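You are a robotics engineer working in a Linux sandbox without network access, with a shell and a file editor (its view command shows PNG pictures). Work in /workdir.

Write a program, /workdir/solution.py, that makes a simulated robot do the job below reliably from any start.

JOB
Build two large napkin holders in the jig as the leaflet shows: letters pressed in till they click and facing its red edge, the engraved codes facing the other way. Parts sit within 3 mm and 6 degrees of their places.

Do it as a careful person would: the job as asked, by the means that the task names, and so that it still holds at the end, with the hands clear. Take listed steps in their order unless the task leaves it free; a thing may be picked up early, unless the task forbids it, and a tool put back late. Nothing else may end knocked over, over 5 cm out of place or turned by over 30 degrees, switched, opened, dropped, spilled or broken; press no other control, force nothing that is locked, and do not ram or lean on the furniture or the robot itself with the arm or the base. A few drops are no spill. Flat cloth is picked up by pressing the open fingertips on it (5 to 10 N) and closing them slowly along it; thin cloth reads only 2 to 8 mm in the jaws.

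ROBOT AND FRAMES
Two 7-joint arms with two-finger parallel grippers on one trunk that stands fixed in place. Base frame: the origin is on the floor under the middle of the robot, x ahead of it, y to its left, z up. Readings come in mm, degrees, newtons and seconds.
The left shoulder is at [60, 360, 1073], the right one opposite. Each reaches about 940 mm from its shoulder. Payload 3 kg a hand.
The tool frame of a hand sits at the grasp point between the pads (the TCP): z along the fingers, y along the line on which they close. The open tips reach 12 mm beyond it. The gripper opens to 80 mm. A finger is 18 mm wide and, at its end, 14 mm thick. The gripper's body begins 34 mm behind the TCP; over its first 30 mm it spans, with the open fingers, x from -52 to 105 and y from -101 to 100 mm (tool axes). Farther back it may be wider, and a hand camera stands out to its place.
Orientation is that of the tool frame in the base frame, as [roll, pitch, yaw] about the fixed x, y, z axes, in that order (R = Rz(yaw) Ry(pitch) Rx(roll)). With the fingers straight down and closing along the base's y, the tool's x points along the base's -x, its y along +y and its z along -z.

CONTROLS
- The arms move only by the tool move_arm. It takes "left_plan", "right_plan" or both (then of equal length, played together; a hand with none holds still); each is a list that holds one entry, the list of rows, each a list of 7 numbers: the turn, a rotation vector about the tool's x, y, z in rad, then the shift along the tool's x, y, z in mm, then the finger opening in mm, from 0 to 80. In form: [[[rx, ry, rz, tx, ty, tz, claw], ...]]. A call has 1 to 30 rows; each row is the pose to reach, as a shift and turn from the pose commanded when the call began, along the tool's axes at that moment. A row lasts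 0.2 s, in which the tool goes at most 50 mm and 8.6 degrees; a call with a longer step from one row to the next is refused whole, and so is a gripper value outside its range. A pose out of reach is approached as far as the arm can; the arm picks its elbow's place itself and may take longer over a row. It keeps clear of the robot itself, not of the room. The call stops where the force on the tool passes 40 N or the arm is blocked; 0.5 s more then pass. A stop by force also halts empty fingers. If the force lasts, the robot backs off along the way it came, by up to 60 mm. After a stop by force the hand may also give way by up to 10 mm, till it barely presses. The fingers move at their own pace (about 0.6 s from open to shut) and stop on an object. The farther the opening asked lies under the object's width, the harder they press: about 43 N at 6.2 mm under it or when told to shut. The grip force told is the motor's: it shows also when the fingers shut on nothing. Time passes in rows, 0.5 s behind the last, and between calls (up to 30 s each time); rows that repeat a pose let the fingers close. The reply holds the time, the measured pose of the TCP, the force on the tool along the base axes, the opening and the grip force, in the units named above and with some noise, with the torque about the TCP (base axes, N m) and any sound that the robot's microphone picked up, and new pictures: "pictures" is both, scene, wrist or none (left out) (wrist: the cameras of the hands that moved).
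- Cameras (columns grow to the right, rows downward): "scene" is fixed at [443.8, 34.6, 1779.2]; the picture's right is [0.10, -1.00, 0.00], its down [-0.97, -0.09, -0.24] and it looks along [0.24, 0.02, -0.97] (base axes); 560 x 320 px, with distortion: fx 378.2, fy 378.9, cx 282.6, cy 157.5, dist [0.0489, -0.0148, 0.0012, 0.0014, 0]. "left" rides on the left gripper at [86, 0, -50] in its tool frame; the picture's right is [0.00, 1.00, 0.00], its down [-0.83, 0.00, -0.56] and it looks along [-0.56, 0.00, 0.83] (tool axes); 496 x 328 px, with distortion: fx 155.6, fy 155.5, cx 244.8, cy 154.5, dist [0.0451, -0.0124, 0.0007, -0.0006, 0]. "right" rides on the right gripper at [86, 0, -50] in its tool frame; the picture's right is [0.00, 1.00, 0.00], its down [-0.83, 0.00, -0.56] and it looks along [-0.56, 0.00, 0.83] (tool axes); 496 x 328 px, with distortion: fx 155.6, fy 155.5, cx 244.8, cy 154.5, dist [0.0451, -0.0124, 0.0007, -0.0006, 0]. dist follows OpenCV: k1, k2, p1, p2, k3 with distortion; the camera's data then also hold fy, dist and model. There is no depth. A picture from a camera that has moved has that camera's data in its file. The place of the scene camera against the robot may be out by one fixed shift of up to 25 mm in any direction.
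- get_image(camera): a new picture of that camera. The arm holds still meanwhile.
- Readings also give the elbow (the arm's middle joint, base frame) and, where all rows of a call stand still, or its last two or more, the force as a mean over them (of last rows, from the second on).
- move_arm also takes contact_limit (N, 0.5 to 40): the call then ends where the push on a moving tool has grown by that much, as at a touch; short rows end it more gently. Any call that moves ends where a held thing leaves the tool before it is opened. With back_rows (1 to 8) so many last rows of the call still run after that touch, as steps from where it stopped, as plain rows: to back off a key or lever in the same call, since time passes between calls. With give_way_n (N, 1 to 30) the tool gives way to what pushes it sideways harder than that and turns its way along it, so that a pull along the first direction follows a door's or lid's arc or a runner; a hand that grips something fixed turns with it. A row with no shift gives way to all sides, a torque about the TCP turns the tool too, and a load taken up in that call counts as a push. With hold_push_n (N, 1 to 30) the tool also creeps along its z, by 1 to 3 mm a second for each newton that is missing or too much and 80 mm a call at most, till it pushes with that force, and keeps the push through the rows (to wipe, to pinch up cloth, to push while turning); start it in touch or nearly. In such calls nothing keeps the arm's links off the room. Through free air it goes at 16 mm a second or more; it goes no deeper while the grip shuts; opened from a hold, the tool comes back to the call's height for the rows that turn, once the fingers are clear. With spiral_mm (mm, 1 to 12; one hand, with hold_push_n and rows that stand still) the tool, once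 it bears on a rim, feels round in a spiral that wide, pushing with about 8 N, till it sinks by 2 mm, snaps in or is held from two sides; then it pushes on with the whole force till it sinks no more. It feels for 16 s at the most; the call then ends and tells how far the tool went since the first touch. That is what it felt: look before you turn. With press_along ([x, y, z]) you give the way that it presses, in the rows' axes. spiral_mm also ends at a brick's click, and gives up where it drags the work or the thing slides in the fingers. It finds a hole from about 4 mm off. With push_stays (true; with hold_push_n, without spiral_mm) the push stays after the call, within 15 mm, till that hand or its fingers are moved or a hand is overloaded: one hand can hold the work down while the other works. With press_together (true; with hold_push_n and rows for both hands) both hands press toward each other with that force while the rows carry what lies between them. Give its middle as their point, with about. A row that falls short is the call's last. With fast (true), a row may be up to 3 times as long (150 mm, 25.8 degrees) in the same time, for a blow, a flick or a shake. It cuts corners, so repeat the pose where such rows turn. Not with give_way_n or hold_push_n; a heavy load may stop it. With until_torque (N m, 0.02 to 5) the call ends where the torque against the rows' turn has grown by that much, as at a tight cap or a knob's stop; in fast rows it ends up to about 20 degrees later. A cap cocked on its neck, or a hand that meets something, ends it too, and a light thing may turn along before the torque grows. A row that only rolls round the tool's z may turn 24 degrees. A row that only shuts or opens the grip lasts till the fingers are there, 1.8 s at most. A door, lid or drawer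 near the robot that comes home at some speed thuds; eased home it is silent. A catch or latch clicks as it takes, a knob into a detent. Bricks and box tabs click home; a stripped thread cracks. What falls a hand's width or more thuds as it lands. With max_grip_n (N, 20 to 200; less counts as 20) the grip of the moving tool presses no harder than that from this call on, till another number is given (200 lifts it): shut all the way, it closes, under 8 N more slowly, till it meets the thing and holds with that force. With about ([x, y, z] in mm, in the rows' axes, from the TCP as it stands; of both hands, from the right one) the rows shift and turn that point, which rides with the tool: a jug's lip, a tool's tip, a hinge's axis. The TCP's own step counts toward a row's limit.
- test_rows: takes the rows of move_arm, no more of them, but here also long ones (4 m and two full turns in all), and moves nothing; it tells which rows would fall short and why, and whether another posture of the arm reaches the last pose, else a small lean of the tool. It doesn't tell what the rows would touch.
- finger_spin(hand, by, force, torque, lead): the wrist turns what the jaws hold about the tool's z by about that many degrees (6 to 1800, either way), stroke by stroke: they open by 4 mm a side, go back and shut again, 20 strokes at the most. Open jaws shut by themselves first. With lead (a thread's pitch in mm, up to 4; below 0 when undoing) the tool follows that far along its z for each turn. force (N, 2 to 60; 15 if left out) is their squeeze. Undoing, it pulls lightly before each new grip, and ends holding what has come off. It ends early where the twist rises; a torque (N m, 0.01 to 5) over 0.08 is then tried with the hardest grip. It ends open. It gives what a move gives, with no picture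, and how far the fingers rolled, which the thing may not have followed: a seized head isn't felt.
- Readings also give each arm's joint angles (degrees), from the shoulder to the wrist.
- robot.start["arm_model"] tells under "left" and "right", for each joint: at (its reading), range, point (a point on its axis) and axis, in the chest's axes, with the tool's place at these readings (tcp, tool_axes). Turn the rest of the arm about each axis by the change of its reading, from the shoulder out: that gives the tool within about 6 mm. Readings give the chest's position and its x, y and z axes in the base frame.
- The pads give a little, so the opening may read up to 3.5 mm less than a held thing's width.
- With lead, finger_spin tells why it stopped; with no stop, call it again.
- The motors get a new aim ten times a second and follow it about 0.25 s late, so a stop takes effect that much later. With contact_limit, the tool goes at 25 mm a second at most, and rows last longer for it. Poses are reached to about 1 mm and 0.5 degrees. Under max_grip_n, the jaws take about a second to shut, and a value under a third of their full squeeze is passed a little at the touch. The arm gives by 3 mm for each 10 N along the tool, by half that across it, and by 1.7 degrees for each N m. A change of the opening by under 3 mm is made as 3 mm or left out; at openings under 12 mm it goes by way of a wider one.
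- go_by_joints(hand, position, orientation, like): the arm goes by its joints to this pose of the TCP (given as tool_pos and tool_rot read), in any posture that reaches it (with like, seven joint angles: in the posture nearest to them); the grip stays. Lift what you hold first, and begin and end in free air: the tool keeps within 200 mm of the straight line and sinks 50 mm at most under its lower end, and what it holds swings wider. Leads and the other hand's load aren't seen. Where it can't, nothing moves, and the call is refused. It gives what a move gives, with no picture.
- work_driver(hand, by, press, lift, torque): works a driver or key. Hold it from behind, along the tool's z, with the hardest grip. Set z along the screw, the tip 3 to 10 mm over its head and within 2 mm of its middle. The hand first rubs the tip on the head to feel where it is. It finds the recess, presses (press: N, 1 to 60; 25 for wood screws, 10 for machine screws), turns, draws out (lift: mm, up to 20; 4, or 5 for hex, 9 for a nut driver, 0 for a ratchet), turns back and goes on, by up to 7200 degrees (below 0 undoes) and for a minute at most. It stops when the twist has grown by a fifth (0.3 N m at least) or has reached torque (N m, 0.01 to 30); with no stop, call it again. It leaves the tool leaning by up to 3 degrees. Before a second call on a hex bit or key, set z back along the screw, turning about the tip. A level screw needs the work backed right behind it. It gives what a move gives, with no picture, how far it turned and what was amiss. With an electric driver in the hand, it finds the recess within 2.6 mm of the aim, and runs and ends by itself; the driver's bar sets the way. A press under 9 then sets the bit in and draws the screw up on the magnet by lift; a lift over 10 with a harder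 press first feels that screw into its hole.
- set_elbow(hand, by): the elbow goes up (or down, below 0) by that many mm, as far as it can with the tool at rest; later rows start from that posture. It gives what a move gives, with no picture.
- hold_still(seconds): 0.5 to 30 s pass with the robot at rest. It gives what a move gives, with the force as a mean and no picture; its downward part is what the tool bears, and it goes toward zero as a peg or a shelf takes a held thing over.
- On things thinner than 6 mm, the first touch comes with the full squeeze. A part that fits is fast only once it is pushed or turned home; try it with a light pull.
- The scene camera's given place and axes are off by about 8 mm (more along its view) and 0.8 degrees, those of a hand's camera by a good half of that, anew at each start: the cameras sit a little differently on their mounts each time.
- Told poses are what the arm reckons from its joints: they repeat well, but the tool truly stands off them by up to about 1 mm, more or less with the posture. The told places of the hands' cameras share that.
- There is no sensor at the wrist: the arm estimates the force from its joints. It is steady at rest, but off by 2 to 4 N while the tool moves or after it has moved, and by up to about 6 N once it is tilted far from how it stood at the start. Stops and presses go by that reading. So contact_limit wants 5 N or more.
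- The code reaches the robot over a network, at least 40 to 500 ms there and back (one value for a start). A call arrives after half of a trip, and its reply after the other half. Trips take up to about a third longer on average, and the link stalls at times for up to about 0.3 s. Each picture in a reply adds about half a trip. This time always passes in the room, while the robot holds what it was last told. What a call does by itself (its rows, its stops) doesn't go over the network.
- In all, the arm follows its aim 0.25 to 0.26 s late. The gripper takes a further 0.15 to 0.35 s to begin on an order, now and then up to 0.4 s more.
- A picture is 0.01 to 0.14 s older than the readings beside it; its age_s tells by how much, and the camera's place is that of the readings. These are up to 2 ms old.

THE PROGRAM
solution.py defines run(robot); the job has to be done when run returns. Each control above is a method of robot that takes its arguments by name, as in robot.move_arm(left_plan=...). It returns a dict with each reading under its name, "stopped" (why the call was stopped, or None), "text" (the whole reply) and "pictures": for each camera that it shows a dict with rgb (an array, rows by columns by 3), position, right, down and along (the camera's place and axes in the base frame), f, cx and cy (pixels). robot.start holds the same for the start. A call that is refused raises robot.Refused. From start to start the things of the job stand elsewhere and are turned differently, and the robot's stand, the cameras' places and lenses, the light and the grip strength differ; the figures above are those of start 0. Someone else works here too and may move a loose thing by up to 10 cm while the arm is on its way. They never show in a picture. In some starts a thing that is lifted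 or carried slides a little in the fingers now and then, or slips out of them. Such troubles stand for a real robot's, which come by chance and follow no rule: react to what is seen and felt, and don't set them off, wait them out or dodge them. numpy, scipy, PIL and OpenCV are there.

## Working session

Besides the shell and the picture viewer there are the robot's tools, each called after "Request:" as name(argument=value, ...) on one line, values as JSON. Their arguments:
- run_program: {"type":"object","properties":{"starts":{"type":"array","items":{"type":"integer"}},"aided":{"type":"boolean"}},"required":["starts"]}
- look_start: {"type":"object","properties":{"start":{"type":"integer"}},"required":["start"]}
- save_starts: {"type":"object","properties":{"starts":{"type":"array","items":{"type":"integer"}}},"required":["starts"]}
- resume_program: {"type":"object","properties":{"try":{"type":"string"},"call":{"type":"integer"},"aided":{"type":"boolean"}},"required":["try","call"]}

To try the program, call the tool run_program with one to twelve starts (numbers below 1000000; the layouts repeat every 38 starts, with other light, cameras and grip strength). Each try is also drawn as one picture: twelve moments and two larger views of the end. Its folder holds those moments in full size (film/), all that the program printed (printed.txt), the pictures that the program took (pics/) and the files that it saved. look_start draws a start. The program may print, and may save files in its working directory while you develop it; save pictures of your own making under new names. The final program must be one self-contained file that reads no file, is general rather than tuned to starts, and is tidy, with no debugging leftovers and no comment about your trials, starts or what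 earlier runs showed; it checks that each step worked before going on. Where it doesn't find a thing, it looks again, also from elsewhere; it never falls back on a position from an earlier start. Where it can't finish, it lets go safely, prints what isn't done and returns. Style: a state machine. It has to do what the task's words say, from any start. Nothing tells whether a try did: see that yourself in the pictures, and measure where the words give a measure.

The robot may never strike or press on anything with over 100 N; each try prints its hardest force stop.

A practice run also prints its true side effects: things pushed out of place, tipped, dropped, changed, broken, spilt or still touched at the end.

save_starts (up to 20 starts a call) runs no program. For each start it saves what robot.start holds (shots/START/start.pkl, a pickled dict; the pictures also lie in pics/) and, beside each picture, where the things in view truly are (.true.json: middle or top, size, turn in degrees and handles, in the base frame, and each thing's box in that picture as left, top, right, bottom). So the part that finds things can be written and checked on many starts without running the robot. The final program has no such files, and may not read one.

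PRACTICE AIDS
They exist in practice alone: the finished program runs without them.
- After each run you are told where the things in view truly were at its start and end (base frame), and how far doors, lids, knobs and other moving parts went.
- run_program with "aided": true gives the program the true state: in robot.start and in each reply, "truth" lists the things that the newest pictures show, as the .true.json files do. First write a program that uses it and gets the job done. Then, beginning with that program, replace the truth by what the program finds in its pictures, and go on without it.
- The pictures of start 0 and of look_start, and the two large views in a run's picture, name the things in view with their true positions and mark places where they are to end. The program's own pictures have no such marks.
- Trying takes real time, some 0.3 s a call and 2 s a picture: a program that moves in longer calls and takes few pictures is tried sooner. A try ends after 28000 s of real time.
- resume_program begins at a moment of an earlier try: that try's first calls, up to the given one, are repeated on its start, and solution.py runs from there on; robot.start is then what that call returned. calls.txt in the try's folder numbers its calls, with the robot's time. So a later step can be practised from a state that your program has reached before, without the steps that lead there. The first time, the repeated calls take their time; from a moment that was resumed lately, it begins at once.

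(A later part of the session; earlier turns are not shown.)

```bash
cd /workdir; cat src/3_arm.py; sed -n 1,200p src/8_job.py
```

```text
# ---------------------------------------------------------------- the arms

class Failed(Exception):
    """A step did not work."""


class Unreached(Failed):
    """The joints did not allow a move."""


AHEAD = turn('z', -90)          # a frame in which v points away from the robot
TRAVEL_HEIGHT = 905.0
LONGEST_STRETCH = 715.0
WRIST_DOWN = np.array((20, 15, 0, 120, 0, 55, -120))            # postures, as joint angles
WRIST_AHEAD = np.array((30, 25, -5, 125, -135, 45, -20))
WRIST_INWARD = np.array((15, 0, 0, 135, 65, 35, 75))
WRIST_ROUND = np.array((45, 35, -38, 110, -20, 52, 110))
WRIST_LEANING = np.array((10, 20, -5, 115, 45, 55, -115))
SWING = ((0, 0, 0), (65, -35, 35), (50, 0, 55), (30, 0, 72), (0, 0, 75))     # from down to ahead: heading, yaw, tilt
WOBBLE = [shift(*(2.0 * (1 - k / 17) * np.array([np.cos(2.1 * k), np.sin(2.1 * k), (-1) ** k]))) for k in range(18)]


def by_corner(pose, side):
    """The tool's pose that puts a corner of the fingertips, toward the camera (1) or away from it (-1), at `pose`."""
    return pose @ shift(-9 * side, 0, -12)


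def spaced(start, end, count):
    """Evenly spaced poses after `start`, up to `end`."""
    vector = to_vector(inv(start) @ end)
    return [start @ from_vector(vector * k / count) for k in range(1, count + 1)]


def line(start, end, step=45.0, angle=8.0):
    distance, degrees = gap(start, end)
    return spaced(start, end, max(1, int(np.ceil(max(distance / step, degrees / angle)))))


class Arm:
    """One arm. `aim` is the pose last commanded and `pose` the one last measured.
    `load` is the part in the hand and `held` its pose in the tool's frame."""

    def __init__(self, robot, side):
        self.robot, self.side = robot, side
        self.sign = 1 if side == 'left' else -1
        self.chest, self.model = shift(*robot.start['chest position']), robot.start['arm_model'][side]
        self.shoulder = apply(self.chest, self.model['point'][0])
        self.mount, self.white = np.eye(4), np.ones(3, np.float32)
        self.claw, self.clicks = 80.0, 0
        self.load = self.held = None
        self.staging = (560, self.sign * 220, 1010)
        self.parking = shift(430, self.sign * 370, 1000) @ AHEAD @ self.hand(45)
        self.read(robot.start)
        self.aim = self.pose
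        self.camera = inv(self.pose) @ camera_pose(robot.start['pictures'][side])

    def read(self, reply, aim=None):
        self.pose = shift(*reply[f'{self.side}_tool_pos']) @ turn('xyz', reply[f'{self.side}_tool_rot'])
        self.force = np.array(reply[f'{self.side}_ft_force'])
        self.opening = reply[f'{self.side}_gripper_width']
        self.joints = np.array(reply[f'{self.side}_joint angles'])
        self.reply, self.stopped = reply, reply['stopped']
        self.aim = self.pose if self.stopped else aim
        self.clicks += 'snap' in reply['text']
        if self.load and (self.opening < 2 or 'left the tool' in reply['text']):
            self.unload(Status.LOST)
            raise Failed(f'it slipped out of the {self.side} hand')

    # ------------------------------------------------------------ poses

    def hand(self, yaw=0.0, tilt=0.0, lean=0.0):
        """An orientation in a frame with w up. At zero the fingers point down and close along u,
        with the camera toward v. Yaw turns the camera outward, lean tips the fingers inward and
        tilt tips them toward v."""
        return turn('zyx', (self.sign * yaw, -self.sign * lean, tilt)) @ turn('xz', (180, 90))

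    def pinch(self, u, v, depth, tilt):
        """The tool's pose on a face: closing along u, its lowest edge at (u, v) and that deep."""
        return by_corner(shift(u, v, -depth) @ self.hand(0, tilt), 1 if tilt < 0 else -1)

    def attitude(self, pose):
        """How far the fingers are swung from straight down, as a rotation vector, and the yaw."""
        swing = unit(np.array([pose[1, 2], -pose[0, 2], 0])) * np.degrees(np.arccos(np.clip(-pose[2, 2], -1, 1)))
        yaw = self.sign * heading(from_vector(np.r_[-swing, 0, 0, 0]) @ pose)
        return np.r_[swing, (yaw + 55) % 360 - 55]

    def stretch(self, pose):
        """The distance from the shoulder to the wrist at this pose."""
        to_wrist = (self.shoulder - pose[:3, 3]) @ pose[:3, :3] + (0, 0, 207)
        return np.hypot(to_wrist[2], np.hypot(*to_wrist[:2]) - 88)

    def bend(self, pose):
        """How far the wrist is bent down from the forearm at this pose, with the elbow up."""
        reach, stretch = apply(pose, (0, 0, -207)) - self.shoulder, np.clip(self.stretch(pose), 100, LONGEST_STRETCH)
        dip = np.arctan2(-reach[2], np.hypot(*reach[:2])) + np.arccos((393 ** 2 + stretch ** 2 - 327 ** 2) / (2 * 393 * stretch))
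        return np.degrees(np.arctan2(-pose[2, 2], pose[:2, 2] @ unit(reach[:2])) - dip) - 14

    def forward(self, joints):
        """The tool's pose at these joint angles."""
        pose, tool = self.chest, shift(*self.model['tcp'])
        tool[:3, :3] = np.transpose(self.model['tool_axes'])
        for point, axis, angle in zip(np.array(self.model['point']), np.array(self.model['axis']), joints - self.model['at']):
            pose = pose @ shift(*point) @ from_vector(np.r_[axis * angle, 0, 0, 0]) @ shift(*-point)
        return pose @ tool

    def solve_joints(self, pose, posture):
        """The joint angles nearest to the posture that give the pose."""
        low, high = np.transpose(self.model['range']) + ((2,), (-2,))
        return least_squares(lambda q: np.r_[to_vector(inv(pose) @ self.forward(q)) * (3, 3, 3, 1, 1, 1), 0.003 * (q - posture)],
                             np.clip(posture, low + 1, high - 1), bounds=(low, high), max_nfev=60).x

    def least_tilt(self, pose_at, start=0.0, limit=LONGEST_STRETCH - 10):
        """The smallest tilt from `start` on at which the arm reaches `pose_at(tilt)`."""
        for tilt in np.arange(start, max(start + 5, 70), 0.5):
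            if self.stretch(pose_at(tilt)) <= limit:
                return tilt
        raise Failed(f'the {self.side} arm cannot reach that far')

    def facing(self, place, distance, yaw=0.0, tilt=0.0, lean=0.0, aside=0.0):
        """A pose from which the camera sees the place beside the fingers, or by an angle aside of there."""
        x, y, z = apply(turn('x', aside), (0.33 * distance, 0, -0.95 * distance))
        return place @ self.hand(yaw, tilt, lean) @ shift(x - 86, y, z + 50)

    def over(self, place, distance=130.0, yaw=0.0, tilt=20.0, lean=0.0):
        """Like `facing`, with more tilt where the reach asks for it."""
        tilt = self.least_tilt(lambda t: self.facing(place, distance, yaw, t, lean), tilt, LONGEST_STRETCH - 20)
        return self.facing(place, distance, yaw, tilt, lean)

    @property
    def turned_up(self):
        """Whether the wrist is turned over, so that the fingers can point ahead."""
        return self.joints[4] < -75 and self.aim[0, 2] > 0.7

    # ------------------------------------------------------------ motions

    def plan(self, poses):
        vectors = [to_vector(inv(self.aim) @ pose) for pose in poses]
        return {f'{self.side}_plan': [[[float(x) for x in (*np.radians(v[:3]), *v[3:], self.claw)] for v in vectors]]}

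    def reaches(self, *targets):
        """Whether the joints allow a sweep through these poses."""
        poses = [pose for a, b in zip((self.aim,) + targets, targets) for pose in self.sweep(b, a)[::-4][::-1]]
        text = self.robot.test_rows(**self.plan(poses))['text']  # note
        if 'every row is in reach' not in text: note('unreached', len(targets), self.attitude(targets[-1]).round(), extra(text)[:110])
        return 'every row is in reach' in text  # note
        return 'every row is in reach' in self.robot.test_rows(**self.plan(poses))['text']

    def play(self, poses, claw=None, **options):
        """Goes through the poses. False if something stopped the arm."""
        self.claw = self.claw if claw is None else claw
        for k in range(0, len(poses), 20):
            self.read(self.robot.move_arm(**self.plan(poses[k:k + 20]), **options), poses[k:k + 20][-1])
            if self.stopped:
                return False
        return True

    def play_with(self, other, poses, others):
        """Goes through the poses while the other arm goes through its own."""
        moved = self.play(poses, **other.plan(others))
        other.read(self.reply, others[-1])
        return moved

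    def move(self, *targets, step=45.0, angle=8.0):
        """Goes through free air, and checks that it got there."""
        for _ in range(2):
            poses = [p for a, b in zip((self.aim,) + targets, targets) for p in line(a, b, step, angle)]
            if not self.play(poses + poses[-1:]):
                raise Failed(f'the {self.side} arm was stopped ({self.stopped})')
            distance, degrees = gap(self.aim, self.pose)
            if distance < 6 and degrees < 2:
                return
            note('off', to_vector(inv(self.aim) @ self.pose))
            self.aim, targets = self.pose, targets[-1:]
        raise Unreached(f'the {self.side} arm did not get to its pose')

    def sweep(self, target, start=None):
        """Poses that lead straight to the target and turn the way round that the wrist allows."""
        a, b = (np.r_[self.attitude(pose), pose[:3, 3]] for pose in (self.aim if start is None else start, target))
        count = int(max(np.linalg.norm((b - a)[:3]) + abs(b[3] - a[3]), np.linalg.norm((b - a)[4:]) / 5.5) / 8) + 1
        steps = [a + (b - a) * k / count for k in range(1, count)]
        return [from_vector(np.r_[x[:3], x[4:]]) @ AHEAD @ self.hand(x[3]) for x in steps] + [target]

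    def rise(self, height):
        if self.aim[2, 3] < height - 1:
            self.move(at_height(self.aim, height))

    def travel(self, target, height=TRAVEL_HEIGHT, **pace):
        """Goes up, across and down."""
        self.rise(height)
        self.move(*self.sweep(at_height(target, max(height, target[2, 3]))), **pace)
        if target[2, 3] < height:
            self.move(target)

    def by_joints(self, pose, posture):
        """Goes to the pose by the joints, in the posture nearest to that one. False if there is no way."""
        angles = Rotation.from_matrix(pose[:3, :3]).as_euler('xyz', degrees=True)
        try:
            reply = self.robot.go_by_joints(hand=self.side, position=pose[:3, 3].tolist(), orientation=angles.tolist(),
                                            like=self.solve_joints(pose, posture).tolist())
        except self.robot.Refused as e:
            note('refused', desc(pose), e)
            return False
        self.read(reply, pose)
        note('joints', self.side, self.joints.round(), '%.1f' % self.robot.dt)
        if self.stopped:
            raise Failed(f'the {self.side} arm was stopped ({self.stopped})')
        return True

    def repose(self, point, orientation, posture):
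        """Goes to a point in free air, and there by the joints to that orientation and posture."""
        for x, outward, z in ((0, 0, 0), (-20, 30, 20), (20, -30, 30), (0, 60, 50)):
            spot = np.add(point, (x, self.sign * outward, z))
            with suppress(Unreached):
                self.move(placed(self.aim, spot))
            if self.by_joints(placed(orientation, spot), posture):
                return
        raise Failed(f'the {self.side} wrist found no way to turn over')

    def by_steps(self, poses, posture):
        """Turns the wrist through poses at one place to a posture, in steps so short that the fingers stay near it."""
        self.move(*self.sweep(poses[0]))
        postures = np.linspace(self.joints, posture, len(poses))
        if not all(self.by_joints(pose, posture) for pose, posture in zip(poses[1:], postures[1:])):
            self.repose(raised(self.aim, 110)[:3, 3], poses[-1], posture)

    def swing(self, place, up):
        """Turns the fingers from down to ahead, or back."""
        poses = [place @ turn('z', self.sign * outward) @ self.hand(yaw, tilt) for outward, yaw, tilt in SWING]
        self.by_steps(poses if up else poses[::-1], WRIST_AHEAD if up else WRIST_DOWN - (0, 0, 0, 0, 0, 0, 45))

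    def turn_up(self):
        if not self.turned_up:
            self.repose(self.staging, AHEAD @ self.hand(0, 70), WRIST_AHEAD)

    def park(self):
        """Takes the arm out of the way, in its plain posture."""
        if gap(self.aim, self.parking)[0] > 1:
            with suppress(Unreached):
                self.rise(960)
                if self.turned_up:
                    self.move(shift(*self.staging) @ AHEAD @ self.hand(0, 70))
            self.repose(self.staging, self.parking, WRIST_DOWN)
            self.move(self.parking)

    def stand_off(self):
        """Takes the arm so far out that the other can work on its side."""
        far = shift(-130, self.sign * 240, 90) @ self.parking
        if gap(self.aim, far)[0] > 1:
            self.park()
            self.move(far)

    def lean(self, target, step=1.5):
        """Goes toward a target that lies a little inside something. Gives the pose at which it rests."""
        self.play(line(self.aim, target, step, 2.0) + [target] * 2)
        return self.pose

    def settle(self, target, tolerance=0.35, point=(0, 0, 0)):
        """Brings a point of the tool's frame to rest where the target has it, in fading wobbles, which free
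        the joints of their friction. What is left of the error is the arm's sag, and goes into `aim`."""
        for k in range(6):
            self.move(*[target @ wobble for wobble in WOBBLE])
            error = apply(self.pose, point) - apply(target, point)
            if gap(self.pose, target)[1] > 0.7:
                self.aim = self.pose
            elif (np.abs(error) < tolerance).all():
                break
            else:
                self.aim = shift(*error / (k + 1)) @ self.aim

    def touch(self, place, v, tilt):
        """The pose of a level face, at the height at which the shut fingertips feel it."""
        tips = self.pinch(0, v, 0, tilt)
        self.move(raised(place, 3) @ tips)
        for depth in (2.5, 4.5, 6.5):
            felt = at_height(place, (self.lean(raised(place, -depth) @ tips, 1) @ inv(tips))[2, 3])
            note('touch', (felt - place)[2, 3], self.force)
            if (felt - place)[2, 3] > 1.3 - depth:
                break
        self.move(raised(felt, 8) @ tips)
        return felt

    # ------------------------------------------------------------ the fingers and the camera

    def grip(self, opening, force=200):
        """Opens or shuts the fingers."""
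        self.play([self.aim] * 3, opening, max_grip_n=force)

    def seize(self, part, pose, width, slack=0.0):
        """Shuts the fingers on the part at that pose, and checks that they hold something of that width."""
        before = self.claw
        self.grip(0, part.grip_force)
        note('seize', part.name, self.opening, width)
        if not width - 3.5 - slack < self.opening < width + 2 + slack:
            self.grip(min(max(before, width + 8), 80))
            raise Failed(f'the {self.side} hand did not get hold of it')
        self.load, self.held = part, inv(self.pose) @ pose
        part.status = Status.HELD

    def unload(self, status):
        self.load.pose, self.load.status = self.pose @ self.held, status
        self.load = None

    def release(self, opening, status):
        """Lets go of the load, which then has that status."""
        self.unload(status)
        self.grip(min(opening, 80))

    def look(self):
        """Comes to rest and takes a picture."""
        self.play([self.aim], pictures='wrist')
        return View(self.reply['pictures'][self.side], self.pose @ self.camera, self.mount, self.white, self.pose, self.opening)


def park(arms):
    """Parks the arms, first the one that is most in the other's way."""
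    for arm in sorted(arms, key=lambda arm: arm.sign * arm.aim[1, 3] - 300 * arm.turned_up):
        arm.park()


# ---------------------------------------------------------------- the job

class State(Enum):
    SURVEY = auto()             # find the jig, the cameras' mounts and the pockets
    CHOOSE = auto()             # decide which part is next
    SEARCH = auto()             # look for a part that has gone astray
    RESTOCK = auto()            # move it toward its home
    FIND = auto()               # look at the part at its home
    TAKE = auto()
    INSTALL = auto()
    RECOVER = auto()            # get clear after a step has failed
    INSPECT = auto()            # see that the plates stand upright
    FINISH = auto()
    DONE = auto()


MOST_FAILURES, MOST_MOVES = 12, 20              # for one part


class Job:
    def __init__(self, robot):
        self.robot = robot
        self.arms = [Arm(robot, 'left'), Arm(robot, 'right')]
        self.kits, self.parts, self.faults = [], [], []
        self.part = self.failed_in = None
        self.failures = 0

    def run(self, state=State.SURVEY):
        while state is not State.DONE:
            checkpoint(self, state)  # note
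            try:
                state = getattr(self, state.name.lower())()
            except (Failed, self.robot.Refused) as trouble:
                note('FAILED', state.name, self.part.name if self.part else '', trouble)
                print(f'{state.name.lower()} ({self.part.name if self.part else "the job"}): {trouble}')
                state = self.after_failure(state)
        self.report()

    def after_failure(self, state):
        self.failed_in = state
        if state is State.FINISH:
            return State.DONE
        if self.part:
            self.part.failures += 1
            return State.RECOVER if self.part.failures < MOST_FAILURES + 4 else State.FINISH
        self.failures += 1
        return state if self.failures < 3 else State.FINISH

    def survey(self):
        park(self.arms)
        for arm in self.arms:
            arm.grip(80)
        jig = find_jig(self.arms[0])
        self.kits = left, right = [Kit(*arms, jig) for arms in (self.arms, self.arms[::-1])]
        for kit in self.kits:
            kit.helper.park()
            kit.calibrate()
            kit.measure_pocket()
        left.list_parts(right)
        right.list_parts(left)
        self.parts = [left.foot, right.foot, left.front, right.front, *left.characters, *right.characters, left.rear, right.rear]
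        return State.CHOOSE

    def choose(self):
        """Parts that have gone astray come first. One that keeps failing waits till the others have made room."""
        astray = [part for part in self.parts if part.status in (Status.ASTRAY, Status.LOST)]
        ready = [part for part in self.parts if part.status is Status.WAITING and part.due]
        self.part = min(astray + ready, key=lambda part: part.failures // 5, default=None)
        return State.SEARCH if self.part in astray else State.FIND if self.part else State.INSPECT

    def others(self):
        """The other parts, where their places are known."""
        return [part for part in self.parts if part is not self.part and part.status in (Status.WAITING, Status.ASTRAY, Status.FITTED)]

    def search(self):
        part = self.part
        park(self.arms)
        part.status = Status.LOST
        part.recheck()
        if part.status is Status.LOST:
            Search(part, self.kits, self.others()).run()
            part.classify()
        if part.status is Status.ASTRAY and part.moves >= MOST_MOVES:
            part.status = Status.LEFT
        return State.RESTOCK if part.status is Status.ASTRAY else State.CHOOSE

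    def restock(self):
        self.part.moves += 1
        Restock(self.part, self.kits, self.others()).run()
        return State.INSTALL if self.part.status is Status.HELD else State.SEARCH

    def find(self):
        self.part.find()
        return State.TAKE

    def take(self):
        self.part.take()
        return State.INSTALL

    def install(self):
        self.part.install()
        return State.CHOOSE

    def recover(self):
        part = self.part
        part.back_off()
        again = self.failed_in is State.INSTALL and part.failures % part.tries_per_grip and part.failures < MOST_FAILURES
        for arm in self.arms:
            if arm.load and again:
                return State.INSTALL
            if arm.load:
                Restock(part, self.kits, self.others()).put_aside(arm)
        if part.failures >= MOST_FAILURES and part.status is not Status.FITTED:
            part.status = Status.LEFT
        park(self.arms)
        return State.CHOOSE

    def inspect(self):
        for kit in self.kits:
            plates = [plate for plate in (kit.front, kit.rear) if plate.status is Status.FITTED]
            for attempt in range(3 if plates else 0):
                view = kit.overhead()
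                self.faults += [f'the {plate.name} is not seen in its slots' for plate in plates if not plate.stands(view)]
                plates = [plate for plate in plates if abs(plate.lean(plate.pose)) > (2.4 if attempt else 1.6)]
                if not plates:
                    break
                for plate in plates:
                    if attempt < 2:
                        plate.straighten()
                    else:
                        self.faults.append(f'the {plate.name} leans')
        return State.FINISH

    def finish(self):
        park(self.arms)
        return State.DONE

    def report(self):
        faults = [f'the {part.name} is not fitted' for part in self.parts if part.status is not Status.FITTED] + self.faults
        if not self.parts:
            faults.append('nothing was built')
        print('Not done: ' + '; '.join(faults) if faults else 'Both napkin holders are built.')


def run(robot):
    Job(robot).run()
```

```bash
cd /workdir; sed -n '1,511p' src/7_rescue.py
```

```text
# ---------------------------------------------------------------- room for the hands

FURNITURE = (                   # on either side: outward, v, width, depth, top
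    (95, 0, 190, 104, 0),               # the jig
    (105, -152, 155, 130, -2),          # the tray
    (315, -200.5, 105, 40, 5.5),        # the foot's stand
    (315, -110.5, 130, 45, 18),         # the rack
    (315, 22.5, 95, 85, 46),            # the block
    (650, 0, 380, 600, 100))            # other people's things


def lattice(x, y, z, step):
    """Points on the faces of a box."""
    points = np.array(list(product(*(np.linspace(a, b, int((b - a) / step) + 2) for a, b in (x, y, z)))))
    return points[((points == points[0]) | (points == points[-1])).any(1)]


@lru_cache
def fingers(narrow, wide):
    """Points on the fingers, wherever they stand between two openings."""
    one = np.vstack([lattice((-9, 9), (narrow / 2, wide / 2 + 14), (-12, 12), 2.5),
                     lattice((-11, 11), (narrow / 2 + 7, wide / 2 + 23), (-22, -14), 4),
                     lattice((-12, 12), (narrow / 2 + 10, wide / 2 + 31), (-34, -24), 4)])
    return np.vstack([one, one * (1, -1, 1)])


HAND = np.vstack([lattice(*sides, 9) for sides in (
    ((-22, 22), (-101, 101), (-50, -34)), ((-31, 31), (-101, 101), (-107, -55)), ((-52, -29), (-17, 17), (-81, -44)),
    ((80, 100), (-12, 12), (-83, -49)), ((30, 111), (-12, 12), (-78, -62)), ((-38, 38), (-38, 38), (-260, -110)))])
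WRIST = lattice((-48, 48), (-48, 48), (-48, 48), 9)


def strain(arm, tool):
    """A cost of the pose for the arm, infinite where it is beyond it."""
    if arm.stretch(tool) > LONGEST_STRETCH - 3:
        return np.inf
    *swing, yaw = arm.attitude(tool)
    swing, bend = np.linalg.norm(swing), arm.bend(tool)
    if swing > 66 or bend < -16 or not -30 < yaw < 215:
        return np.inf
    return (swing / 20) ** 2 + max(-yaw, yaw - 170, 0) / 15 + max(8 - bend, 0) / 3


class Relief:
    """The heights of the furniture and of the parts that lie or stand still, on a grid of 1 mm."""
    CORNER, SIZE = np.array((0, -900)), (1300, 1800)

    def __init__(self, kits, parts):
        self.heights = np.zeros(self.SIZE, np.float32)
        self.add(kits[0].place(0, TABLE_EDGE + 400, TABLE), box(0, 0, 1800, 800))
        self.add(kits[0].place(0, 125, TABLE) @ turn('x', 54), box(0, 160, 560, 320))        # the leaflet
        for kit in kits:
            for outward, v, width, depth, top in FURNITURE:
                self.add(kit.place(outward, v, top), box(0, 0, width, depth))
            for fence in FENCES.outlines:
                self.add(raised(kit.pocket, FENCE_HEIGHT), fence)
            for character in kit.characters:
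                u, v, _ = np.subtract(*character.glyph.pins)
                self.add(character.rails @ shift(0, 0, -THICKNESS) @ turn('z', np.degrees(np.arctan2(v, u))), box(0, 0, np.hypot(u, v), 15))
        for part in parts:
            self.add(part.pose, part.shape.outlines[0], part.shape.thickness)
        self.widened = cv2.dilate(self.heights, np.ones((9, 9)))

    def add(self, pose, outline, thickness=0.0):
        faces = [apply(pose, [(u, v, w) for u, v in outline]) for w in (0, -thickness)]
        cells = [np.round(face[:, :2] - self.CORNER).astype(np.int32)[:, ::-1] for face in faces]
        normal, top = pose[:3, 2], np.vstack(faces)[:, 2].max()
        steep = abs(normal[2]) < 0.4
        mask = np.zeros(self.SIZE, np.uint8)
        for polygon in [cv2.convexHull(np.vstack(cells))] if steep else cells:
            cv2.fillPoly(mask, [polygon], 1)
        x, y = np.nonzero(mask)
        if not steep:
            origin = faces[int(normal[2] < 0)][0]
            top = np.minimum(top, origin[2] - (np.c_[x, y] + self.CORNER - origin[:2]) @ normal[:2] / normal[2])
        self.heights[x, y] = np.maximum(self.heights[x, y], top)

    def over(self, points, wide=False):
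        """How high the points are over the relief, or over all that is near them."""
        cells = np.clip(np.round(points[..., :2] - self.CORNER).astype(int), 0, np.subtract(self.SIZE, 1))
        return points[..., 2] - (self.widened if wide else self.heights)[cells[..., 0], cells[..., 1]]

    def under(self, points):
        """The points of the relief that lie under these."""
        return points - self.over(points)[..., None] * UP

    def room(self, arm, pose, more=HAND[:0]):
        """How far the hand's body, the wrist and more points of the tool's frame are over the relief."""
        to_shoulder = (arm.shoulder - pose[:3, 3]) @ pose[:3, :3]
        wrist = WRIST + (*88 * unit(to_shoulder[:2]), -207)
        return self.over(apply(pose, np.vstack([HAND, wrist, more])), True).min()

    def go(self, arm, target):
        """Takes the arm up, across and down to the target, no higher than its hand and its load need."""
        more = fingers(round(arm.opening), round(arm.opening))
        if arm.load:
            more = np.vstack([more, apply(arm.held, arm.load.body)])
        path = [arm.aim] + arm.sweep(target)
        path = [pose for a, b in zip(path, path[1:]) for pose in line(a, b, 8, 4)]
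        pace = {'step': 20, 'angle': 5} if arm.load else {}
        arm.travel(target, max(pose[2, 3] + 14 - self.room(arm, pose, more) for pose in path), **pace)

    def viewpoints(self, arm, point, distance, count, normal):
        """Poses from which the arm's camera sees the point: along the normal, and then from different sides."""
        options = []
        for farther, yaw, tilt, aside in product((1, 1.35, 1.8), (0, 60, 120, 180), range(-25, 46, 10), (-40, -20, 0, 20, 40)):
            pose = arm.facing(shift(*point) @ AHEAD, distance * farther, yaw, tilt, 0, aside)
            ray, effort = apply(pose, arm.camera[:3, 3]) - point, strain(arm, pose)
            if (np.isfinite(effort) and self.over(point + 4 * UP + np.linspace(0.1, 1, 60)[:, None] * ray).min() > 0
                    and self.room(arm, pose, fingers(80, 80)) > 15):
                slant = min(angle_between(ray, normal), angle_between(ray, -normal))
                options.append((pose, ray, yaw, slant + 50 * farther + 3 * effort + abs(aside) / 10))
        chosen = []

        def cost(option):
            _, ray, yaw, own = option
            crowding = sum(max(40 - angle_between(ray, other[1]), 0) for other in chosen)
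            return own + 2.5 * crowding + 0.08 * abs(yaw - (chosen[-1][2] if chosen else 0))

        while options and len(chosen) < count:
            chosen.append(min(options, key=cost))
        return [option[0] for option in chosen]


# ---------------------------------------------------------------- finding a part that has gone astray

RANDOM = np.random.default_rng(0)


def covering(shape, views, maps, point, reach, floor):
    """Poses near the point and above the floor at which the shape covers the most evidence in the views."""
    scale = 5 / np.sqrt(shape.half.prod())
    face = shape.template(scale, 0)[0]
    inside = (np.argwhere(face > 0.6) - np.array(face.shape) // 2)[:, ::-1] * (1, -1) / scale
    rim = (shape.points + np.cross(UP, shape.tangents) * 0.6 / scale)[::len(shape.points) // 20, :2]
    n = len(inside)

    def score(turns, middles):
        axes = turns.as_matrix()
        points = np.einsum('nij,kj->nki', axes[..., :2], np.vstack([inside, rim])) + middles[:, None]
        total = 0.1 * np.minimum(points[:, :n, 2].min(1) - floor, 0)
        for view, image in zip(views, maps):
            facing = (axes[..., 2] * unit(view.pose[:3, 3] - middles)).sum(1)
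            evidence = view.sample(image, points + (axes[..., 2] * np.sign(facing)[:, None] * shape.thickness / 2)[:, None])
            total += np.abs(facing) * (evidence[:, :n].mean(1) - 0.3 * np.maximum(evidence[:, n:], 0).mean(1))
        return total

    turns, middles = Rotation.random(20000, random_state=RANDOM), point + RANDOM.uniform(-1, 1, (20000, 3)) * (reach, reach, 0.6 * reach)
    scores = score(turns, middles)
    for count, size in zip(np.geomspace(1500, 80, 70).astype(int), np.geomspace(1, 0.08, 70)):
        best = np.argsort(-scores)[:count]
        turns, middles, scores = turns[best], middles[best], scores[best]
        new = Rotation.from_rotvec(RANDOM.normal(0, 0.25 * size, (count, 3))) * turns, middles + RANDOM.normal(0, 0.7 * size / scale, (count, 3))
        gains = score(*new)
        better = (gains > scores)[:, None]
        turns = Rotation.from_quat(np.where(better, new[0].as_quat(), turns.as_quat()))
        middles, scores = np.where(better, new[1], middles), np.maximum(gains, scores)
    poses = []
    for k in np.argsort(-scores):
        pose = from_vector(np.r_[turns[k].as_rotvec(degrees=True), middles[k]]) @ shift(0, 0, shape.thickness / 2)
        if scores[k] > 0.05 and all(gap(pose, other)[1] > 20 or gap(pose, other)[0] > shape.half.min() for other in poses):
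            poses.append(pose)
    return poses[:4]


class Search:
    """Finds the pose of a part, whichever way it lies."""

    def __init__(self, part, kits, others):
        self.part, self.kits, self.others = part, kits, others
        self.relief = Relief(kits, others)
        self.size, self.fits = part.shape.half.max(), []

    def run(self):
        """Examines the leads till one is sure, or else takes the likeliest."""
        fit = next(filter(None, map(self.examine, self.leads())), None) or max(self.fits, key=lambda fit: fit.share, default=None)
        if not fit or fit.share < 0.42:
            raise Failed('it was not found')
        self.part.pose = fit.pose

    def look_at(self, point, distance, count, normal=UP):
        kit = min(self.kits, key=lambda kit: np.linalg.norm(point - kit.arm.shoulder))
        kit.helper.park()
        views = []
        for pose in self.relief.viewpoints(kit.arm, point, distance, count, normal):
            with suppress(Failed):
                if kit.arm.reaches(pose):
                    self.relief.go(kit.arm, pose)
                    kit.arm.grip(80)
                    views.append(kit.arm.look().balanced())
                    views[-1].screens = self.others
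        return views

    def evidence(self, view):
        """For each pixel 1 for the colour of the parts, -1 for others, and 0 where a known part may explain it."""
        known = np.zeros_like(view.free)
        for part in self.others:
            for w in (0, -part.shape.thickness):
                outline = view.project(apply(part.pose, [(u, v, w) for u, v in part.shape.outlines[0]]))
                if (outline[:, 0] > -900).any():
                    cv2.fillPoly(known, [np.round(outline[outline[:, 0] > -900]).astype(np.int32)], 1)
        red, yellow, light = view.hues()
        wood = np.clip(np.min([(yellow - 0.1) / 0.2, (yellow - 1.55 * red) / 0.12, light / 0.12 - 1, (red + 0.05) / 0.06], 0), 0, 1)
        return np.minimum(2 * wood - 1, 1 - cv2.dilate(known, np.ones((7, 7)))) * view.free

    def leads(self):
        """Points at which the part may lie: where it was left, then what shows near there, then on the whole table."""
        last = self.part.pose[:3, 3]
        if self.relief.over(last) < 20:
            yield last
        u, v = np.meshgrid(np.arange(-430, 431, 3), np.arange(TABLE_EDGE + 6, 130, 3))
        ground = self.relief.under(apply(self.kits[0].jig, np.dstack([u, v, 0 * u]))) + 6 * UP
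        worth = np.exp(-np.linalg.norm((ground - last)[..., :2], axis=2) / 250)
        near = apply(inv(self.kits[0].jig), last)
        spots = [self.kits[0].jig @ shift(near[0] + u, np.clip(near[1], -200, -80), 0) for u in (-50, 50)]
        everywhere = [kit.place(outward, v, 0) for kit in self.kits for outward, v in ((100, -160), (100, 10), (280, -40), (280, -190))]
        found = np.zeros(worth.shape, np.float32)
        for places in (spots, everywhere):
            for view in [view for place in places for view in self.look_at(place[:3, 3], 210, 2)]:
                found += view.sample(np.maximum(self.evidence(view), 0), ground)
            for _ in range(4):
                merit = np.sqrt(cv2.GaussianBlur(found, (0, 0), self.size / 6)) * worth
                peak = np.unravel_index(merit.argmax(), merit.shape)
                note('lead', apply(inv(self.kits[0].jig), ground[peak]), merit[peak])
                worth *= np.linalg.norm((ground - ground[peak])[..., :2], axis=2) > self.size + 12
                yield ground[peak]

    def examine(self, point):
        """Looks closely at a point, and again from where the part's face shows. Gives the fit, if the part is surely there."""
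        part, views = self.part, []
        normal = part.pose[:3, 2] if np.allclose(point, part.pose[:3, 3]) else UP
        for _ in range(2):
            views += self.look_at(point, 85 + 1.4 * self.size, 3, normal)
            fit = self.identify(views, point)
            if not fit:
                return None
            note('examine', part.name, desc(inv(part.home) @ fit.pose), fit.share, len(fit.marks))
            if fit.share > 0.8 and len(fit.marks) > 1:
                break
            point, normal = fit.pose[:3, 3], fit.pose[:3, 2]
        self.fits.append(fit)
        return fit if fit.share > (0.45 if (np.array(gap(fit.pose, part.pose)) < (6, 15)).all() else 0.58) else None

    def identify(self, views, point):
        """The best fit of the part near the point, either way round, if there is any."""
        part, shape = self.part, self.part.shape

        def fitted(pose):
            return Fit(shape, [view for view in views if abs(view.facing(shape, pose)) > 0.3] or views, pose, (8, 8, 8, 3, 3, 3))

        def merit(fit):
            return fit.share + 0.01 * fit.holes + part.signs(fit.pose, views) - gap(fit.pose, part.home)[1] / 1e4

        floor = self.kits[0].jig[2, 3] + TABLE
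        poses = covering(shape, views, [self.evidence(view) for view in views], point, 10 + self.size / 2, floor)
        poses += [part.pose] * np.allclose(point, part.pose[:3, 3])
        if not poses:
            return None
        pose = max(map(fitted, poses), key=lambda fit: fit.share).pose
        return max((fitted(pose @ side @ turn('z', angle)) for side in (np.eye(4), shape.flip) for angle in (0, 180)), key=merit)


# ---------------------------------------------------------------- taking it back

BENCHES = (                     # free places on either side: outward, v and a cost of gripping there
    (222, -224, 0), (105, -242, 2), (0, -222, 3), (222, -170, 7), (315, 15, 9), (105, -152, 16), (95, -10, 18))
WIDE_BENCHES = (                # those for plates and feet
    (222, -224, 0), (315, -200.5, 0), (315, 15, 5), (105, -152, 0), (0, -152, 0), (95, -10, 5))
LAYING_ANGLES = np.array(list(product(range(0, 181, 45), range(-56, 65, 4), (0, -20, 20))))


@dataclass
class Grasp:
    """The tool's pose, the part's pose in its frame and the width between the fingers."""
    cost: float
    arm: Arm
    tool: np.ndarray
    held: np.ndarray
    width: float

    @property
    def fingers(self):
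        return fingers(round(self.width + 2), round(self.width + 11))


@dataclass
class Move:
    """A grasp and the pose to which it takes the part. At an `entry` the part stays in the hand."""
    cost: float
    grasp: Grasp
    target: np.ndarray
    entry: bool

    @property
    def tool(self):
        return self.target @ inv(self.grasp.held)


class Restock:
    """Takes a part to its home or its seat, or else to a bench on which it then lies better."""

    def __init__(self, part, kits, others):
        self.part, self.arms, self.relief = part, (part.arm, part.helper), Relief(kits, others)
        self.wide, self.outlooks = part.shape.half.max() > 40, []
        loose = np.vstack([np.zeros(3)] + [apply(other.pose, other.body) for other in others if other.status is not Status.FITTED])
        benches = [(self.relief.under(kit.place(outward, v, 0)[:3, 3]), cost) for kit in kits for outward, v, cost in (WIDE_BENCHES if self.wide else BENCHES)]
        self.benches = [(bench, cost) for bench, cost in benches if np.linalg.norm((loose - bench)[:, :2], axis=1).min() > part.shape.half.min() + 5]

    def run(self):
        """Makes the best move that the joints allow."""
        park(self.arms)
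        move = self.choose(self.grasps(self.part.pose))
        if not move:
            return self.nudge()
        grasp = move.grasp
        note('move', grasp.arm.side, grasp.width, grasp.cost, move.cost, grasp.arm.attitude(grasp.tool)[[0, 1, 3]].round(), grasp.arm.attitude(move.tool)[[0, 1, 3]].round(), desc(inv(self.part.kit.jig) @ move.target).round(), move.entry)
        self.pick_up(grasp)
        if move.entry:
            self.measure_hold(grasp.arm)
            self.relief.go(grasp.arm, raised(move.tool, 25))
        else:
            self.lay_down(grasp.arm, move.target)

    def put_aside(self, arm):
        """Lays down the part that the arm holds: as well as can be, or else straight under the hand."""
        if arm.turned_up:
            arm.swing(raised(placed(AHEAD, arm.aim[:3, 3]), 60), up=False)
        self.make_way(arm)
        move, pose = self.choose([Grasp(0, arm, arm.aim, arm.held, arm.opening)]), arm.aim @ arm.held
        self.lay_down(arm, move.target if move else raised(pose, -self.relief.over(apply(pose, self.part.body)).min()))

    # ------------------------------------------------------------ planning

    def grasps(self, lying):
        """The ways to grip the part from above where it is lying. The more has gone wrong, the more chance has a say."""
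        part, found = self.part, []
        for arm, (site, width, cost) in product(self.arms, part.sites()):
            pose = lying @ site
            centre, axis = pose[:3, 3], pose[:3, 0]
            slope = np.clip(90 - angle_between(axis, UP), -part.give, part.give)
            gripped = placed(from_vector(np.r_[-slope * unit(np.cross(axis, UP)), 0, 0, 0]) @ pose, centre)
            for y, tilt in product((gripped[:3, 0], -gripped[:3, 0]), range(-56, 57, 8)):
                frame, down = shift(*centre), unit(y * y[2] - UP)
                frame[:3, :3] = np.c_[np.cross(y, down), y, down]
                frame = frame @ turn('y', tilt)
                effort = cost + abs(slope) / 4 + strain(arm, frame @ shift(0, 0, -12)) + RANDOM.normal(0, max(part.failures + part.moves / 2 - 3, 0))
                for aside in (0, -3, 3, -6, 6) if np.isfinite(effort) else ():
                    grasp = Grasp(effort + abs(aside) / 3, arm, frame @ shift(aside, 0, -9), gripped @ inv(site), width)
                    found += [grasp] * self.fits(grasp, gripped)
        return found

    def fits(self, grasp, site):
        """Raises the grasp out of what the part lies on, and rates it. True if the pads then hold the part."""
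        grasp.tool = raised(grasp.tool, max(-0.4 - self.relief.over(apply(grasp.tool, grasp.fingers)).min(), 0))
        grasp.held = inv(grasp.tool) @ grasp.held
        x, _, z = apply(inv(grasp.tool) @ site, list(product((0,), (-2.2, 0, 2.2), np.linspace(-2.2, 2.2, 5)))).T
        covered = ((np.abs(x) < 9) & (z < 11.6)).mean()
        x, y, z = apply(grasp.held, self.part.body).T
        under_fingers = (np.abs(x) < 10) & (z < 13) & (np.abs(np.abs(y) - grasp.width / 2 - 12) < 9)
        if covered < 0.35 or (under_fingers | (np.abs(x) < 30) & (z < -30)).any():
            return False
        room = self.relief.room(grasp.arm, grasp.tool)
        tight = self.relief.over(apply(grasp.tool, fingers(round(grasp.width + 11), round(grasp.width + 15)))).min() < -2
        grasp.cost += 22 * (1 - covered) ** 1.5 + max(15 - room, 0) / 3 + 4 * tight
        return bool(room > 3 and np.isfinite(strain(grasp.arm, grasp.tool)))

    def placing(self, grasp, target, cost, entry=False):
        """The move to the target, if there is room for it, as a list."""
        move = Move(grasp.cost + cost, grasp, target, entry)
        move.cost += strain(grasp.arm, move.tool)
        if not np.isfinite(move.cost):
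            return []
        drop = max(-self.relief.over(apply(move.tool, grasp.fingers)).min(), 0)
        move.target = raised(target, drop)
        room = self.relief.room(grasp.arm, move.tool)
        move.cost += 3 * drop + max(15 - room, 0) / 3
        return [move] if drop < 2.5 and room > 3 else []

    def finishing(self, grasps):
        """The moves that take the part to a home or to an entry."""
        part, moves = self.part, []
        for grasp in grasps:
            for home in part.homes():
                moves += self.placing(grasp, home, 2 * (grasp.arm is part.helper) + 10 * (home[2, 2] < 0))
            for target, cost in part.entries(grasp):
                moves += self.placing(grasp, target, cost, True)
        return moves

    def outlook(self, pose):
        """The cost of finishing from that pose, up to a limit. Only so many poses are worked out."""
        known = [cost for other, cost in self.outlooks if (np.array(gap(other, pose)) < (10, 20)).all()]
        if known or len(self.outlooks) > 15:
            return min(known + [40])
        self.outlooks.append((pose, min([move.cost for move in self.finishing(self.grasps(pose))] + [40])))
        return self.outlooks[-1][1]

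    def benching(self, grasp, orientation, cost, best):
        """The moves that let the part go in that orientation, where it is free to fall flat on a bench.
        Those that may cost less than the `best` so far are rated by what they lead to."""
        part, moves = self.part, []
        flat = aligned(orientation, 2, UP if orientation[2, 2] > -0.17 else -UP)
        pivot = part.body[apply(orientation, part.body)[:, 2].argmin()]
        for bench, awkward in self.benches:
            lying = placed(flat, bench)
            heights = self.relief.under(apply(lying, part.body))[:, 2] - bench[2]
            if heights.max() < part.shape.half.max() / 8 and heights.min() > -100:
                target = shift(*apply(lying, pivot) - apply(orientation, pivot)) @ orientation
                target, lying = (raised(pose, -self.relief.over(apply(pose, part.body)).min()) for pose in (target, lying))
                distance, degrees = gap(part.pose, target)
                for move in self.placing(grasp, target, cost + awkward + distance / 60 + 25 * (distance < 40 and degrees < 30) - 10):
                    move.cost += self.outlook(lying if abs(orientation[2, 2]) > 0.16 else target) if move.cost < best else 40
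                    moves.append(move)
        return moves

    def choose(self, grasps):
        """The cheapest move with one of these grasps that the joints allow, or None."""
        part, tried = self.part, Counter()
        moves = [move for move in self.finishing(grasps) if not (move.entry and part.status is Status.HELD)]
        hands = {arm: np.array([AHEAD @ arm.hand(*angles) for angles in LAYING_ANGLES]) for arm in self.arms}
        left = np.reshape([part.remaining(hands[grasp.arm] @ grasp.held) for grasp in grasps], (-1, len(LAYING_ANGLES)))
        least = left + np.reshape([grasp.cost for grasp in grasps], (-1, 1)) + (LAYING_ANGLES[:, 1:] ** 2).sum(1) / 20 ** 2
        for g, k in zip(*np.unravel_index(np.argsort(least, None), least.shape)):
            grasp, best = grasps[g], min([move.cost for move in moves] + [200])
            if np.isinf(least[g, k]) or len(moves) > (60 if least[g, k] > best else 1000):
                break
            tried[grasp.arm, k] += 1
            if tried[grasp.arm, k] < 6:
                moves += self.benching(grasp, hands[grasp.arm][k] @ grasp.held, left[g, k], best)
        moves.sort(key=lambda move: move.cost)
        moves = moves[:10] + moves[10::len(moves) // 20 + 1]
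        return next((move for move in moves if move.grasp.arm.reaches(raised(move.grasp.tool, 50), move.grasp.tool, move.tool)), None)

    # ------------------------------------------------------------ doing

    def make_way(self, arm):
        (self.part.helper if arm is self.part.arm else self.part.arm).stand_off()

    def drags(self):
        """The ways to drag the part: a cost, the arm, the place of the fingertips, their tilt and the way."""
        part, found = self.part, []
        body = apply(part.pose, part.body)
        tops = [np.r_[body[body[:, 2] >= np.percentile(body[:, 2], 70), :2].mean(0), body[:, 2].max()]]
        if self.wide and abs(part.pose[2, 2]) > 0.8:
            tops = apply(part.pose, [(*(0.75 * part.shape.half * way), -part.shape.thickness * (part.pose[2, 2] < 0)) for way in AROUND[:9]])

        def effort(arm, place, tilt):
            pose = place @ arm.pinch(0, 0, 0, tilt)
            cost = strain(arm, pose)
            room = np.isfinite(cost) and self.relief.room(arm, pose) > 1 and self.relief.over(apply(pose, fingers(0, 2))).min() > -0.5
            return cost if room else np.inf

        holds = [(arm, shift(*top) @ AHEAD @ turn('z', arm.sign * yaw), tilt)
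                 for arm, top, yaw, tilt in product(self.arms, tops, range(-20, 211, 10), range(-40, 49, 4))]
        efforts = [effort(*hold) for hold in holds]
        holds = [holds[k] for k in np.argsort(efforts)[:400] if np.isfinite(efforts[k])]
        for distance, angle in product((25, 50, 90) if self.wide else (12, 25, 45), range(0, 360, 30)) if holds else ():
            way = apply(turn('z', angle + RANDOM.uniform(-15, 15) * (part.moves > 2)), (distance, 0, 0))
            clearances = [self.relief.over(body + k * way).min() for k in np.linspace(0, 1, 10)]
            if min(clearances) > min(clearances[0], 0) - 2.5 and clearances[-1] < 20:
                hold = next((hold for hold in holds if all(np.isfinite(effort(hold[0], shift(*k * way) @ hold[1], hold[2])) for k in (0.5, 1))), None)
                if hold:
                    lying = shift(*way - max(clearances[-1], 0) * UP) @ part.pose
                    left = min([grasp.cost for grasp in self.grasps(lying)] + [60 + gap(lying, part.kit.place(0, -170, 0))[0] / 20 - distance / 4])
                    found.append((left + effort(*hold) + distance / 10, *hold, way))
        return sorted(found, key=lambda drag: drag[0])

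    def nudge(self):
        """Drags the part with the shut fingertips to where there is room to grip it."""
        for _, arm, place, tilt, way in self.drags()[:10]:
            tips = arm.pinch(0, 0, 0, tilt)
            if arm.reaches(raised(place, 50) @ tips, place @ tips, shift(*way) @ place @ tips):
                note('nudge', arm.side, arm.attitude(place @ tips)[[0, 1, 3]].round(), way.round(), _)
                self.make_way(arm)
                arm.grip(0)
                self.relief.go(arm, raised(place, 12) @ tips)
                pressed = raised(arm.touch(place, 0, tilt), -1.5) @ tips
                arm.lean(pressed)
                arm.lean(shift(*way) @ pressed, 3)
                self.part.pose = shift(*way) @ self.part.pose
                return arm.move(raised(arm.aim, 30))
        raise Failed('there is no room to grip it')

    def pick_up(self, grasp):
        arm, above = grasp.arm, raised(grasp.tool, 3)
        self.make_way(arm)
        arm.grip(min(grasp.width + 11, 80))
        self.relief.go(arm, raised(above, 20))
        if not arm.play(line(arm.aim, above, 4), contact_limit=15):
            raise Failed('there was no room for the fingers')
        arm.settle(above, 0.5)
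        arm.lean(raised(arm.aim, -3.6))
        arm.seize(self.part, grasp.tool @ grasp.held, grasp.width, 0.25 * grasp.width)
        arm.move(raised(arm.aim, 16), step=4)

    def measure_hold(self, arm):
        fit = Fit(self.part.shape, [arm.look()], arm.pose @ arm.held, (3, 4, 8, 3, 3, 0.6), 6)
        note('in hand', to_vector(inv(arm.pose @ arm.held) @ fit.pose), fit.share)
        if fit.share > 0.7:
            arm.held = inv(arm.pose) @ fit.pose

    def lay_down(self, arm, target):
        self.relief.go(arm, raised(target, 14) @ inv(arm.held))
        self.measure_hold(arm)
        above = raised(target, 9) @ inv(arm.held)
        arm.settle(above, 0.4)
        arm.lean(raised(arm.aim, -9), 1)
        note('laid', (arm.pose - above)[2, 3] + 9, arm.force)
        arm.release(arm.opening + 12, Status.LOST)
        arm.move(raised(arm.aim, 35), step=8)
```

```bash
cd /workdir; cat dev/lib.py | head -80; cat dev/rs.py; cat dev/mk.sh; cat dev/inj.py; cat dev/cfg.py
```

```text
import glob,pickle,json,sys
from PIL import Image, ImageDraw
exec(''.join(open(f).read() for f in sorted(glob.glob('/workdir/src/[1-9]_*.py'))+['/workdir/dev/dbg.py']))
np.set_printoptions(precision=2,suppress=True,linewidth=170)
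def overlay(view,items,s=3,box_=None,gain=1.3):
    im=Image.fromarray(np.clip(view.rgb*255*gain*(0.75+.25*view.free[...,None]),0,255).astype(np.uint8)); im=im.resize((im.width*s,im.height*s),Image.BICUBIC); d=ImageDraw.Draw(im); allp=[]
    for shape,pose in items:
        for p in view.project(apply(pose,np.vstack([shape.points,shape.holes]))):
            x,y=(p+.5)*s; d.ellipse([x-1,y-1,x+.5,y+.5],fill=(0,255,255))
            if p[0]>-500: allp.append((x,y))
    if box_ is True and allp:
        a=np.array(allp); lo=np.maximum(a.min(0)-20*s,0); hi=np.minimum(a.max(0)+20*s,im.size); im=im.crop((*lo.astype(int),*hi.astype(int)))
    return np.array(im)
def show(rows,f='/workdir/v/a.png'):
    R=[]
    for r in rows:
        H=max(i.shape[0] for i in r); R.append(np.hstack([np.pad(i,((0,H-i.shape[0]),(0,2),(0,0))) for i in r]))
    W=max(i.shape[1] for i in R); Image.fromarray(np.vstack([np.pad(i,((0,2),(0,W-i.shape[1]),(0,0))) for i in R])).save(f)
def desc(p): return np.r_[p[:3,3],Rotation.from_matrix(p[:3,:3]).as_euler('xyz',degrees=True)]
def loadlog(run):
    d=rundir(run); return pickle.load(open(d+'/log.pkl','rb'))
def mkview(l,mount=None,white=None): return View(l['cam'],l.get('told',camera_pose(l['cam'])),l['mount'] if mount is None else mount,l.get('white',np.ones(3,np.float32)) if white is None else white,l['pose'],l['w'])
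def flat(view,plane,half,s,gain=1.4,step=10,pts=None):
    im,_=view.flatten(view.rgb,plane,half,s); im=Image.fromarray(np.clip(im*255*gain,0,255).astype(np.uint8)); d=ImageDraw.Draw(im); cx,cy=im.width//2,im.height//2
    if step:
        for u in range(-int(half[0])//step*step,int(half[0])+1,step):
            for v in range(-int(half[1])//step*step,int(half[1])+1,step):
                r=1.5 if u==0 or v==0 else .6; d.ellipse([cx+u*s-r,cy-v*s-r,cx+u*s+r,cy-v*s+r],fill=(0,255,255))
            if u%(2*step)==0: d.text((cx+u*s,2),str(u),fill=(255,255,0))
        for v in range(-int(half[1])//step*step,int(half[1])+1,step):
            if v%(2*step)==0: d.text((2,cy-v*s),str(v),fill=(255,255,0))
    if pts is not None:
        for p in pts: d.ellipse([cx+p[0]*s-.8,cy-p[1]*s-.8,cx+p[0]*s+.8,cy-p[1]*s+.8],fill=(255,0,255))
    return np.array(im)
def loadjob(run,name):
    d=rundir(run); return thaw(pickle.load(open(d+'/check.pkl','rb'))[name][2],None)
def rundir(run):
    import os
    return f'/workdir/runs/{run}' if os.path.isdir(f'/workdir/runs/{run}') else sorted(glob.glob(f'/workdir/runs/{run}*'))[0]
import sys,glob,pickle,base64,numpy as np
d=sorted(glob.glob(f'/workdir/runs/{sys.argv[1]}*'))[0]; C=pickle.load(open(d+'/check.pkl','rb'))[sys.argv[2]]
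for n,o in C[2]:
    if n=='Arm' and 'model' not in o:
        s=pickle.load(open(f"/workdir/shots/{int(d.split('start')[-1])%38}/start.pkl",'rb')); o['model']=s['arm_model'][o['side']]; o['chest']=np.eye(4); o['chest'][:3,3]=s['chest position']
open('/workdir/dev/s.py','w').write(f'STATE={base64.b64encode(pickle.dumps(C))!r}\nFROM={sys.argv[2]!r}\nTO={(sys.argv[3:] or [None])[0]!r}\n'); print(d.split('/')[-1],C[0])
#!/bin/bash
# mk.sh [files] : solution.py from src + debug + files
cd /workdir; cat src/[1-9]_*.py dev/dbg.py "$@" > solution.py; python3 -m py_compile solution.py && echo ok
LOUD=False
INJ=dict(n=0,rng=None)
_seize=Arm.seize; _read=Arm.read
def seize(self,part,*a,**k):
    _seize(self,part,*a,**k)
    if INJ['rng'] is None: INJ['rng']=np.random.default_rng(int(abs(self.pose[:3,3]).sum()*1000)+globals().get('SEED',0))
    r=INJ['rng']; p,n=PROB[0 if isinstance(part,Character) else 1 if isinstance(part,Foot) else 2]
    self.drop=int(r.integers(1,n+1)) if INJ['n']<MOSTINJ and not part.failures and not part.moves and r.random()<p else 0
def read(self,reply,aim=None):
    before=getattr(self,'pose',None)
    _read(self,reply,aim)
    if self.load and getattr(self,'drop',0) and gap(before,self.pose)[0]+gap(before,self.pose)[1]>8:
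        self.drop-=1
        if not self.drop:
            INJ['n']+=1; note('INJECT',self.load.name,apply(inv(self.load.kit.jig),(self.pose@self.held)[:3,3]).round())
            claw=self.claw; self.claw=min(self.opening+9,80); self.robot.move_arm(**self.plan([self.aim]*6)); self.claw=claw
            _read(self,self.robot.move_arm(**self.plan([self.aim]*6)),self.aim)
Arm.seize=seize; Arm.read=read
PROB=((0.15,7),(0.12,6),(0.08,12)); MOSTINJ=2
TUCKLOOK=True
def cap(job,state):
    if job.robot.t>globals().get('CAP',3400): raise Stop
HOOK['check']=cap
PROB=((0.04,7),(0.08,6),(0.4,12)); MOSTINJ=2; CAP=4200; SEED=5; PUSHLOOK=True; TUCKLOOK=False
import warnings; warnings.filterwarnings('ignore')
```

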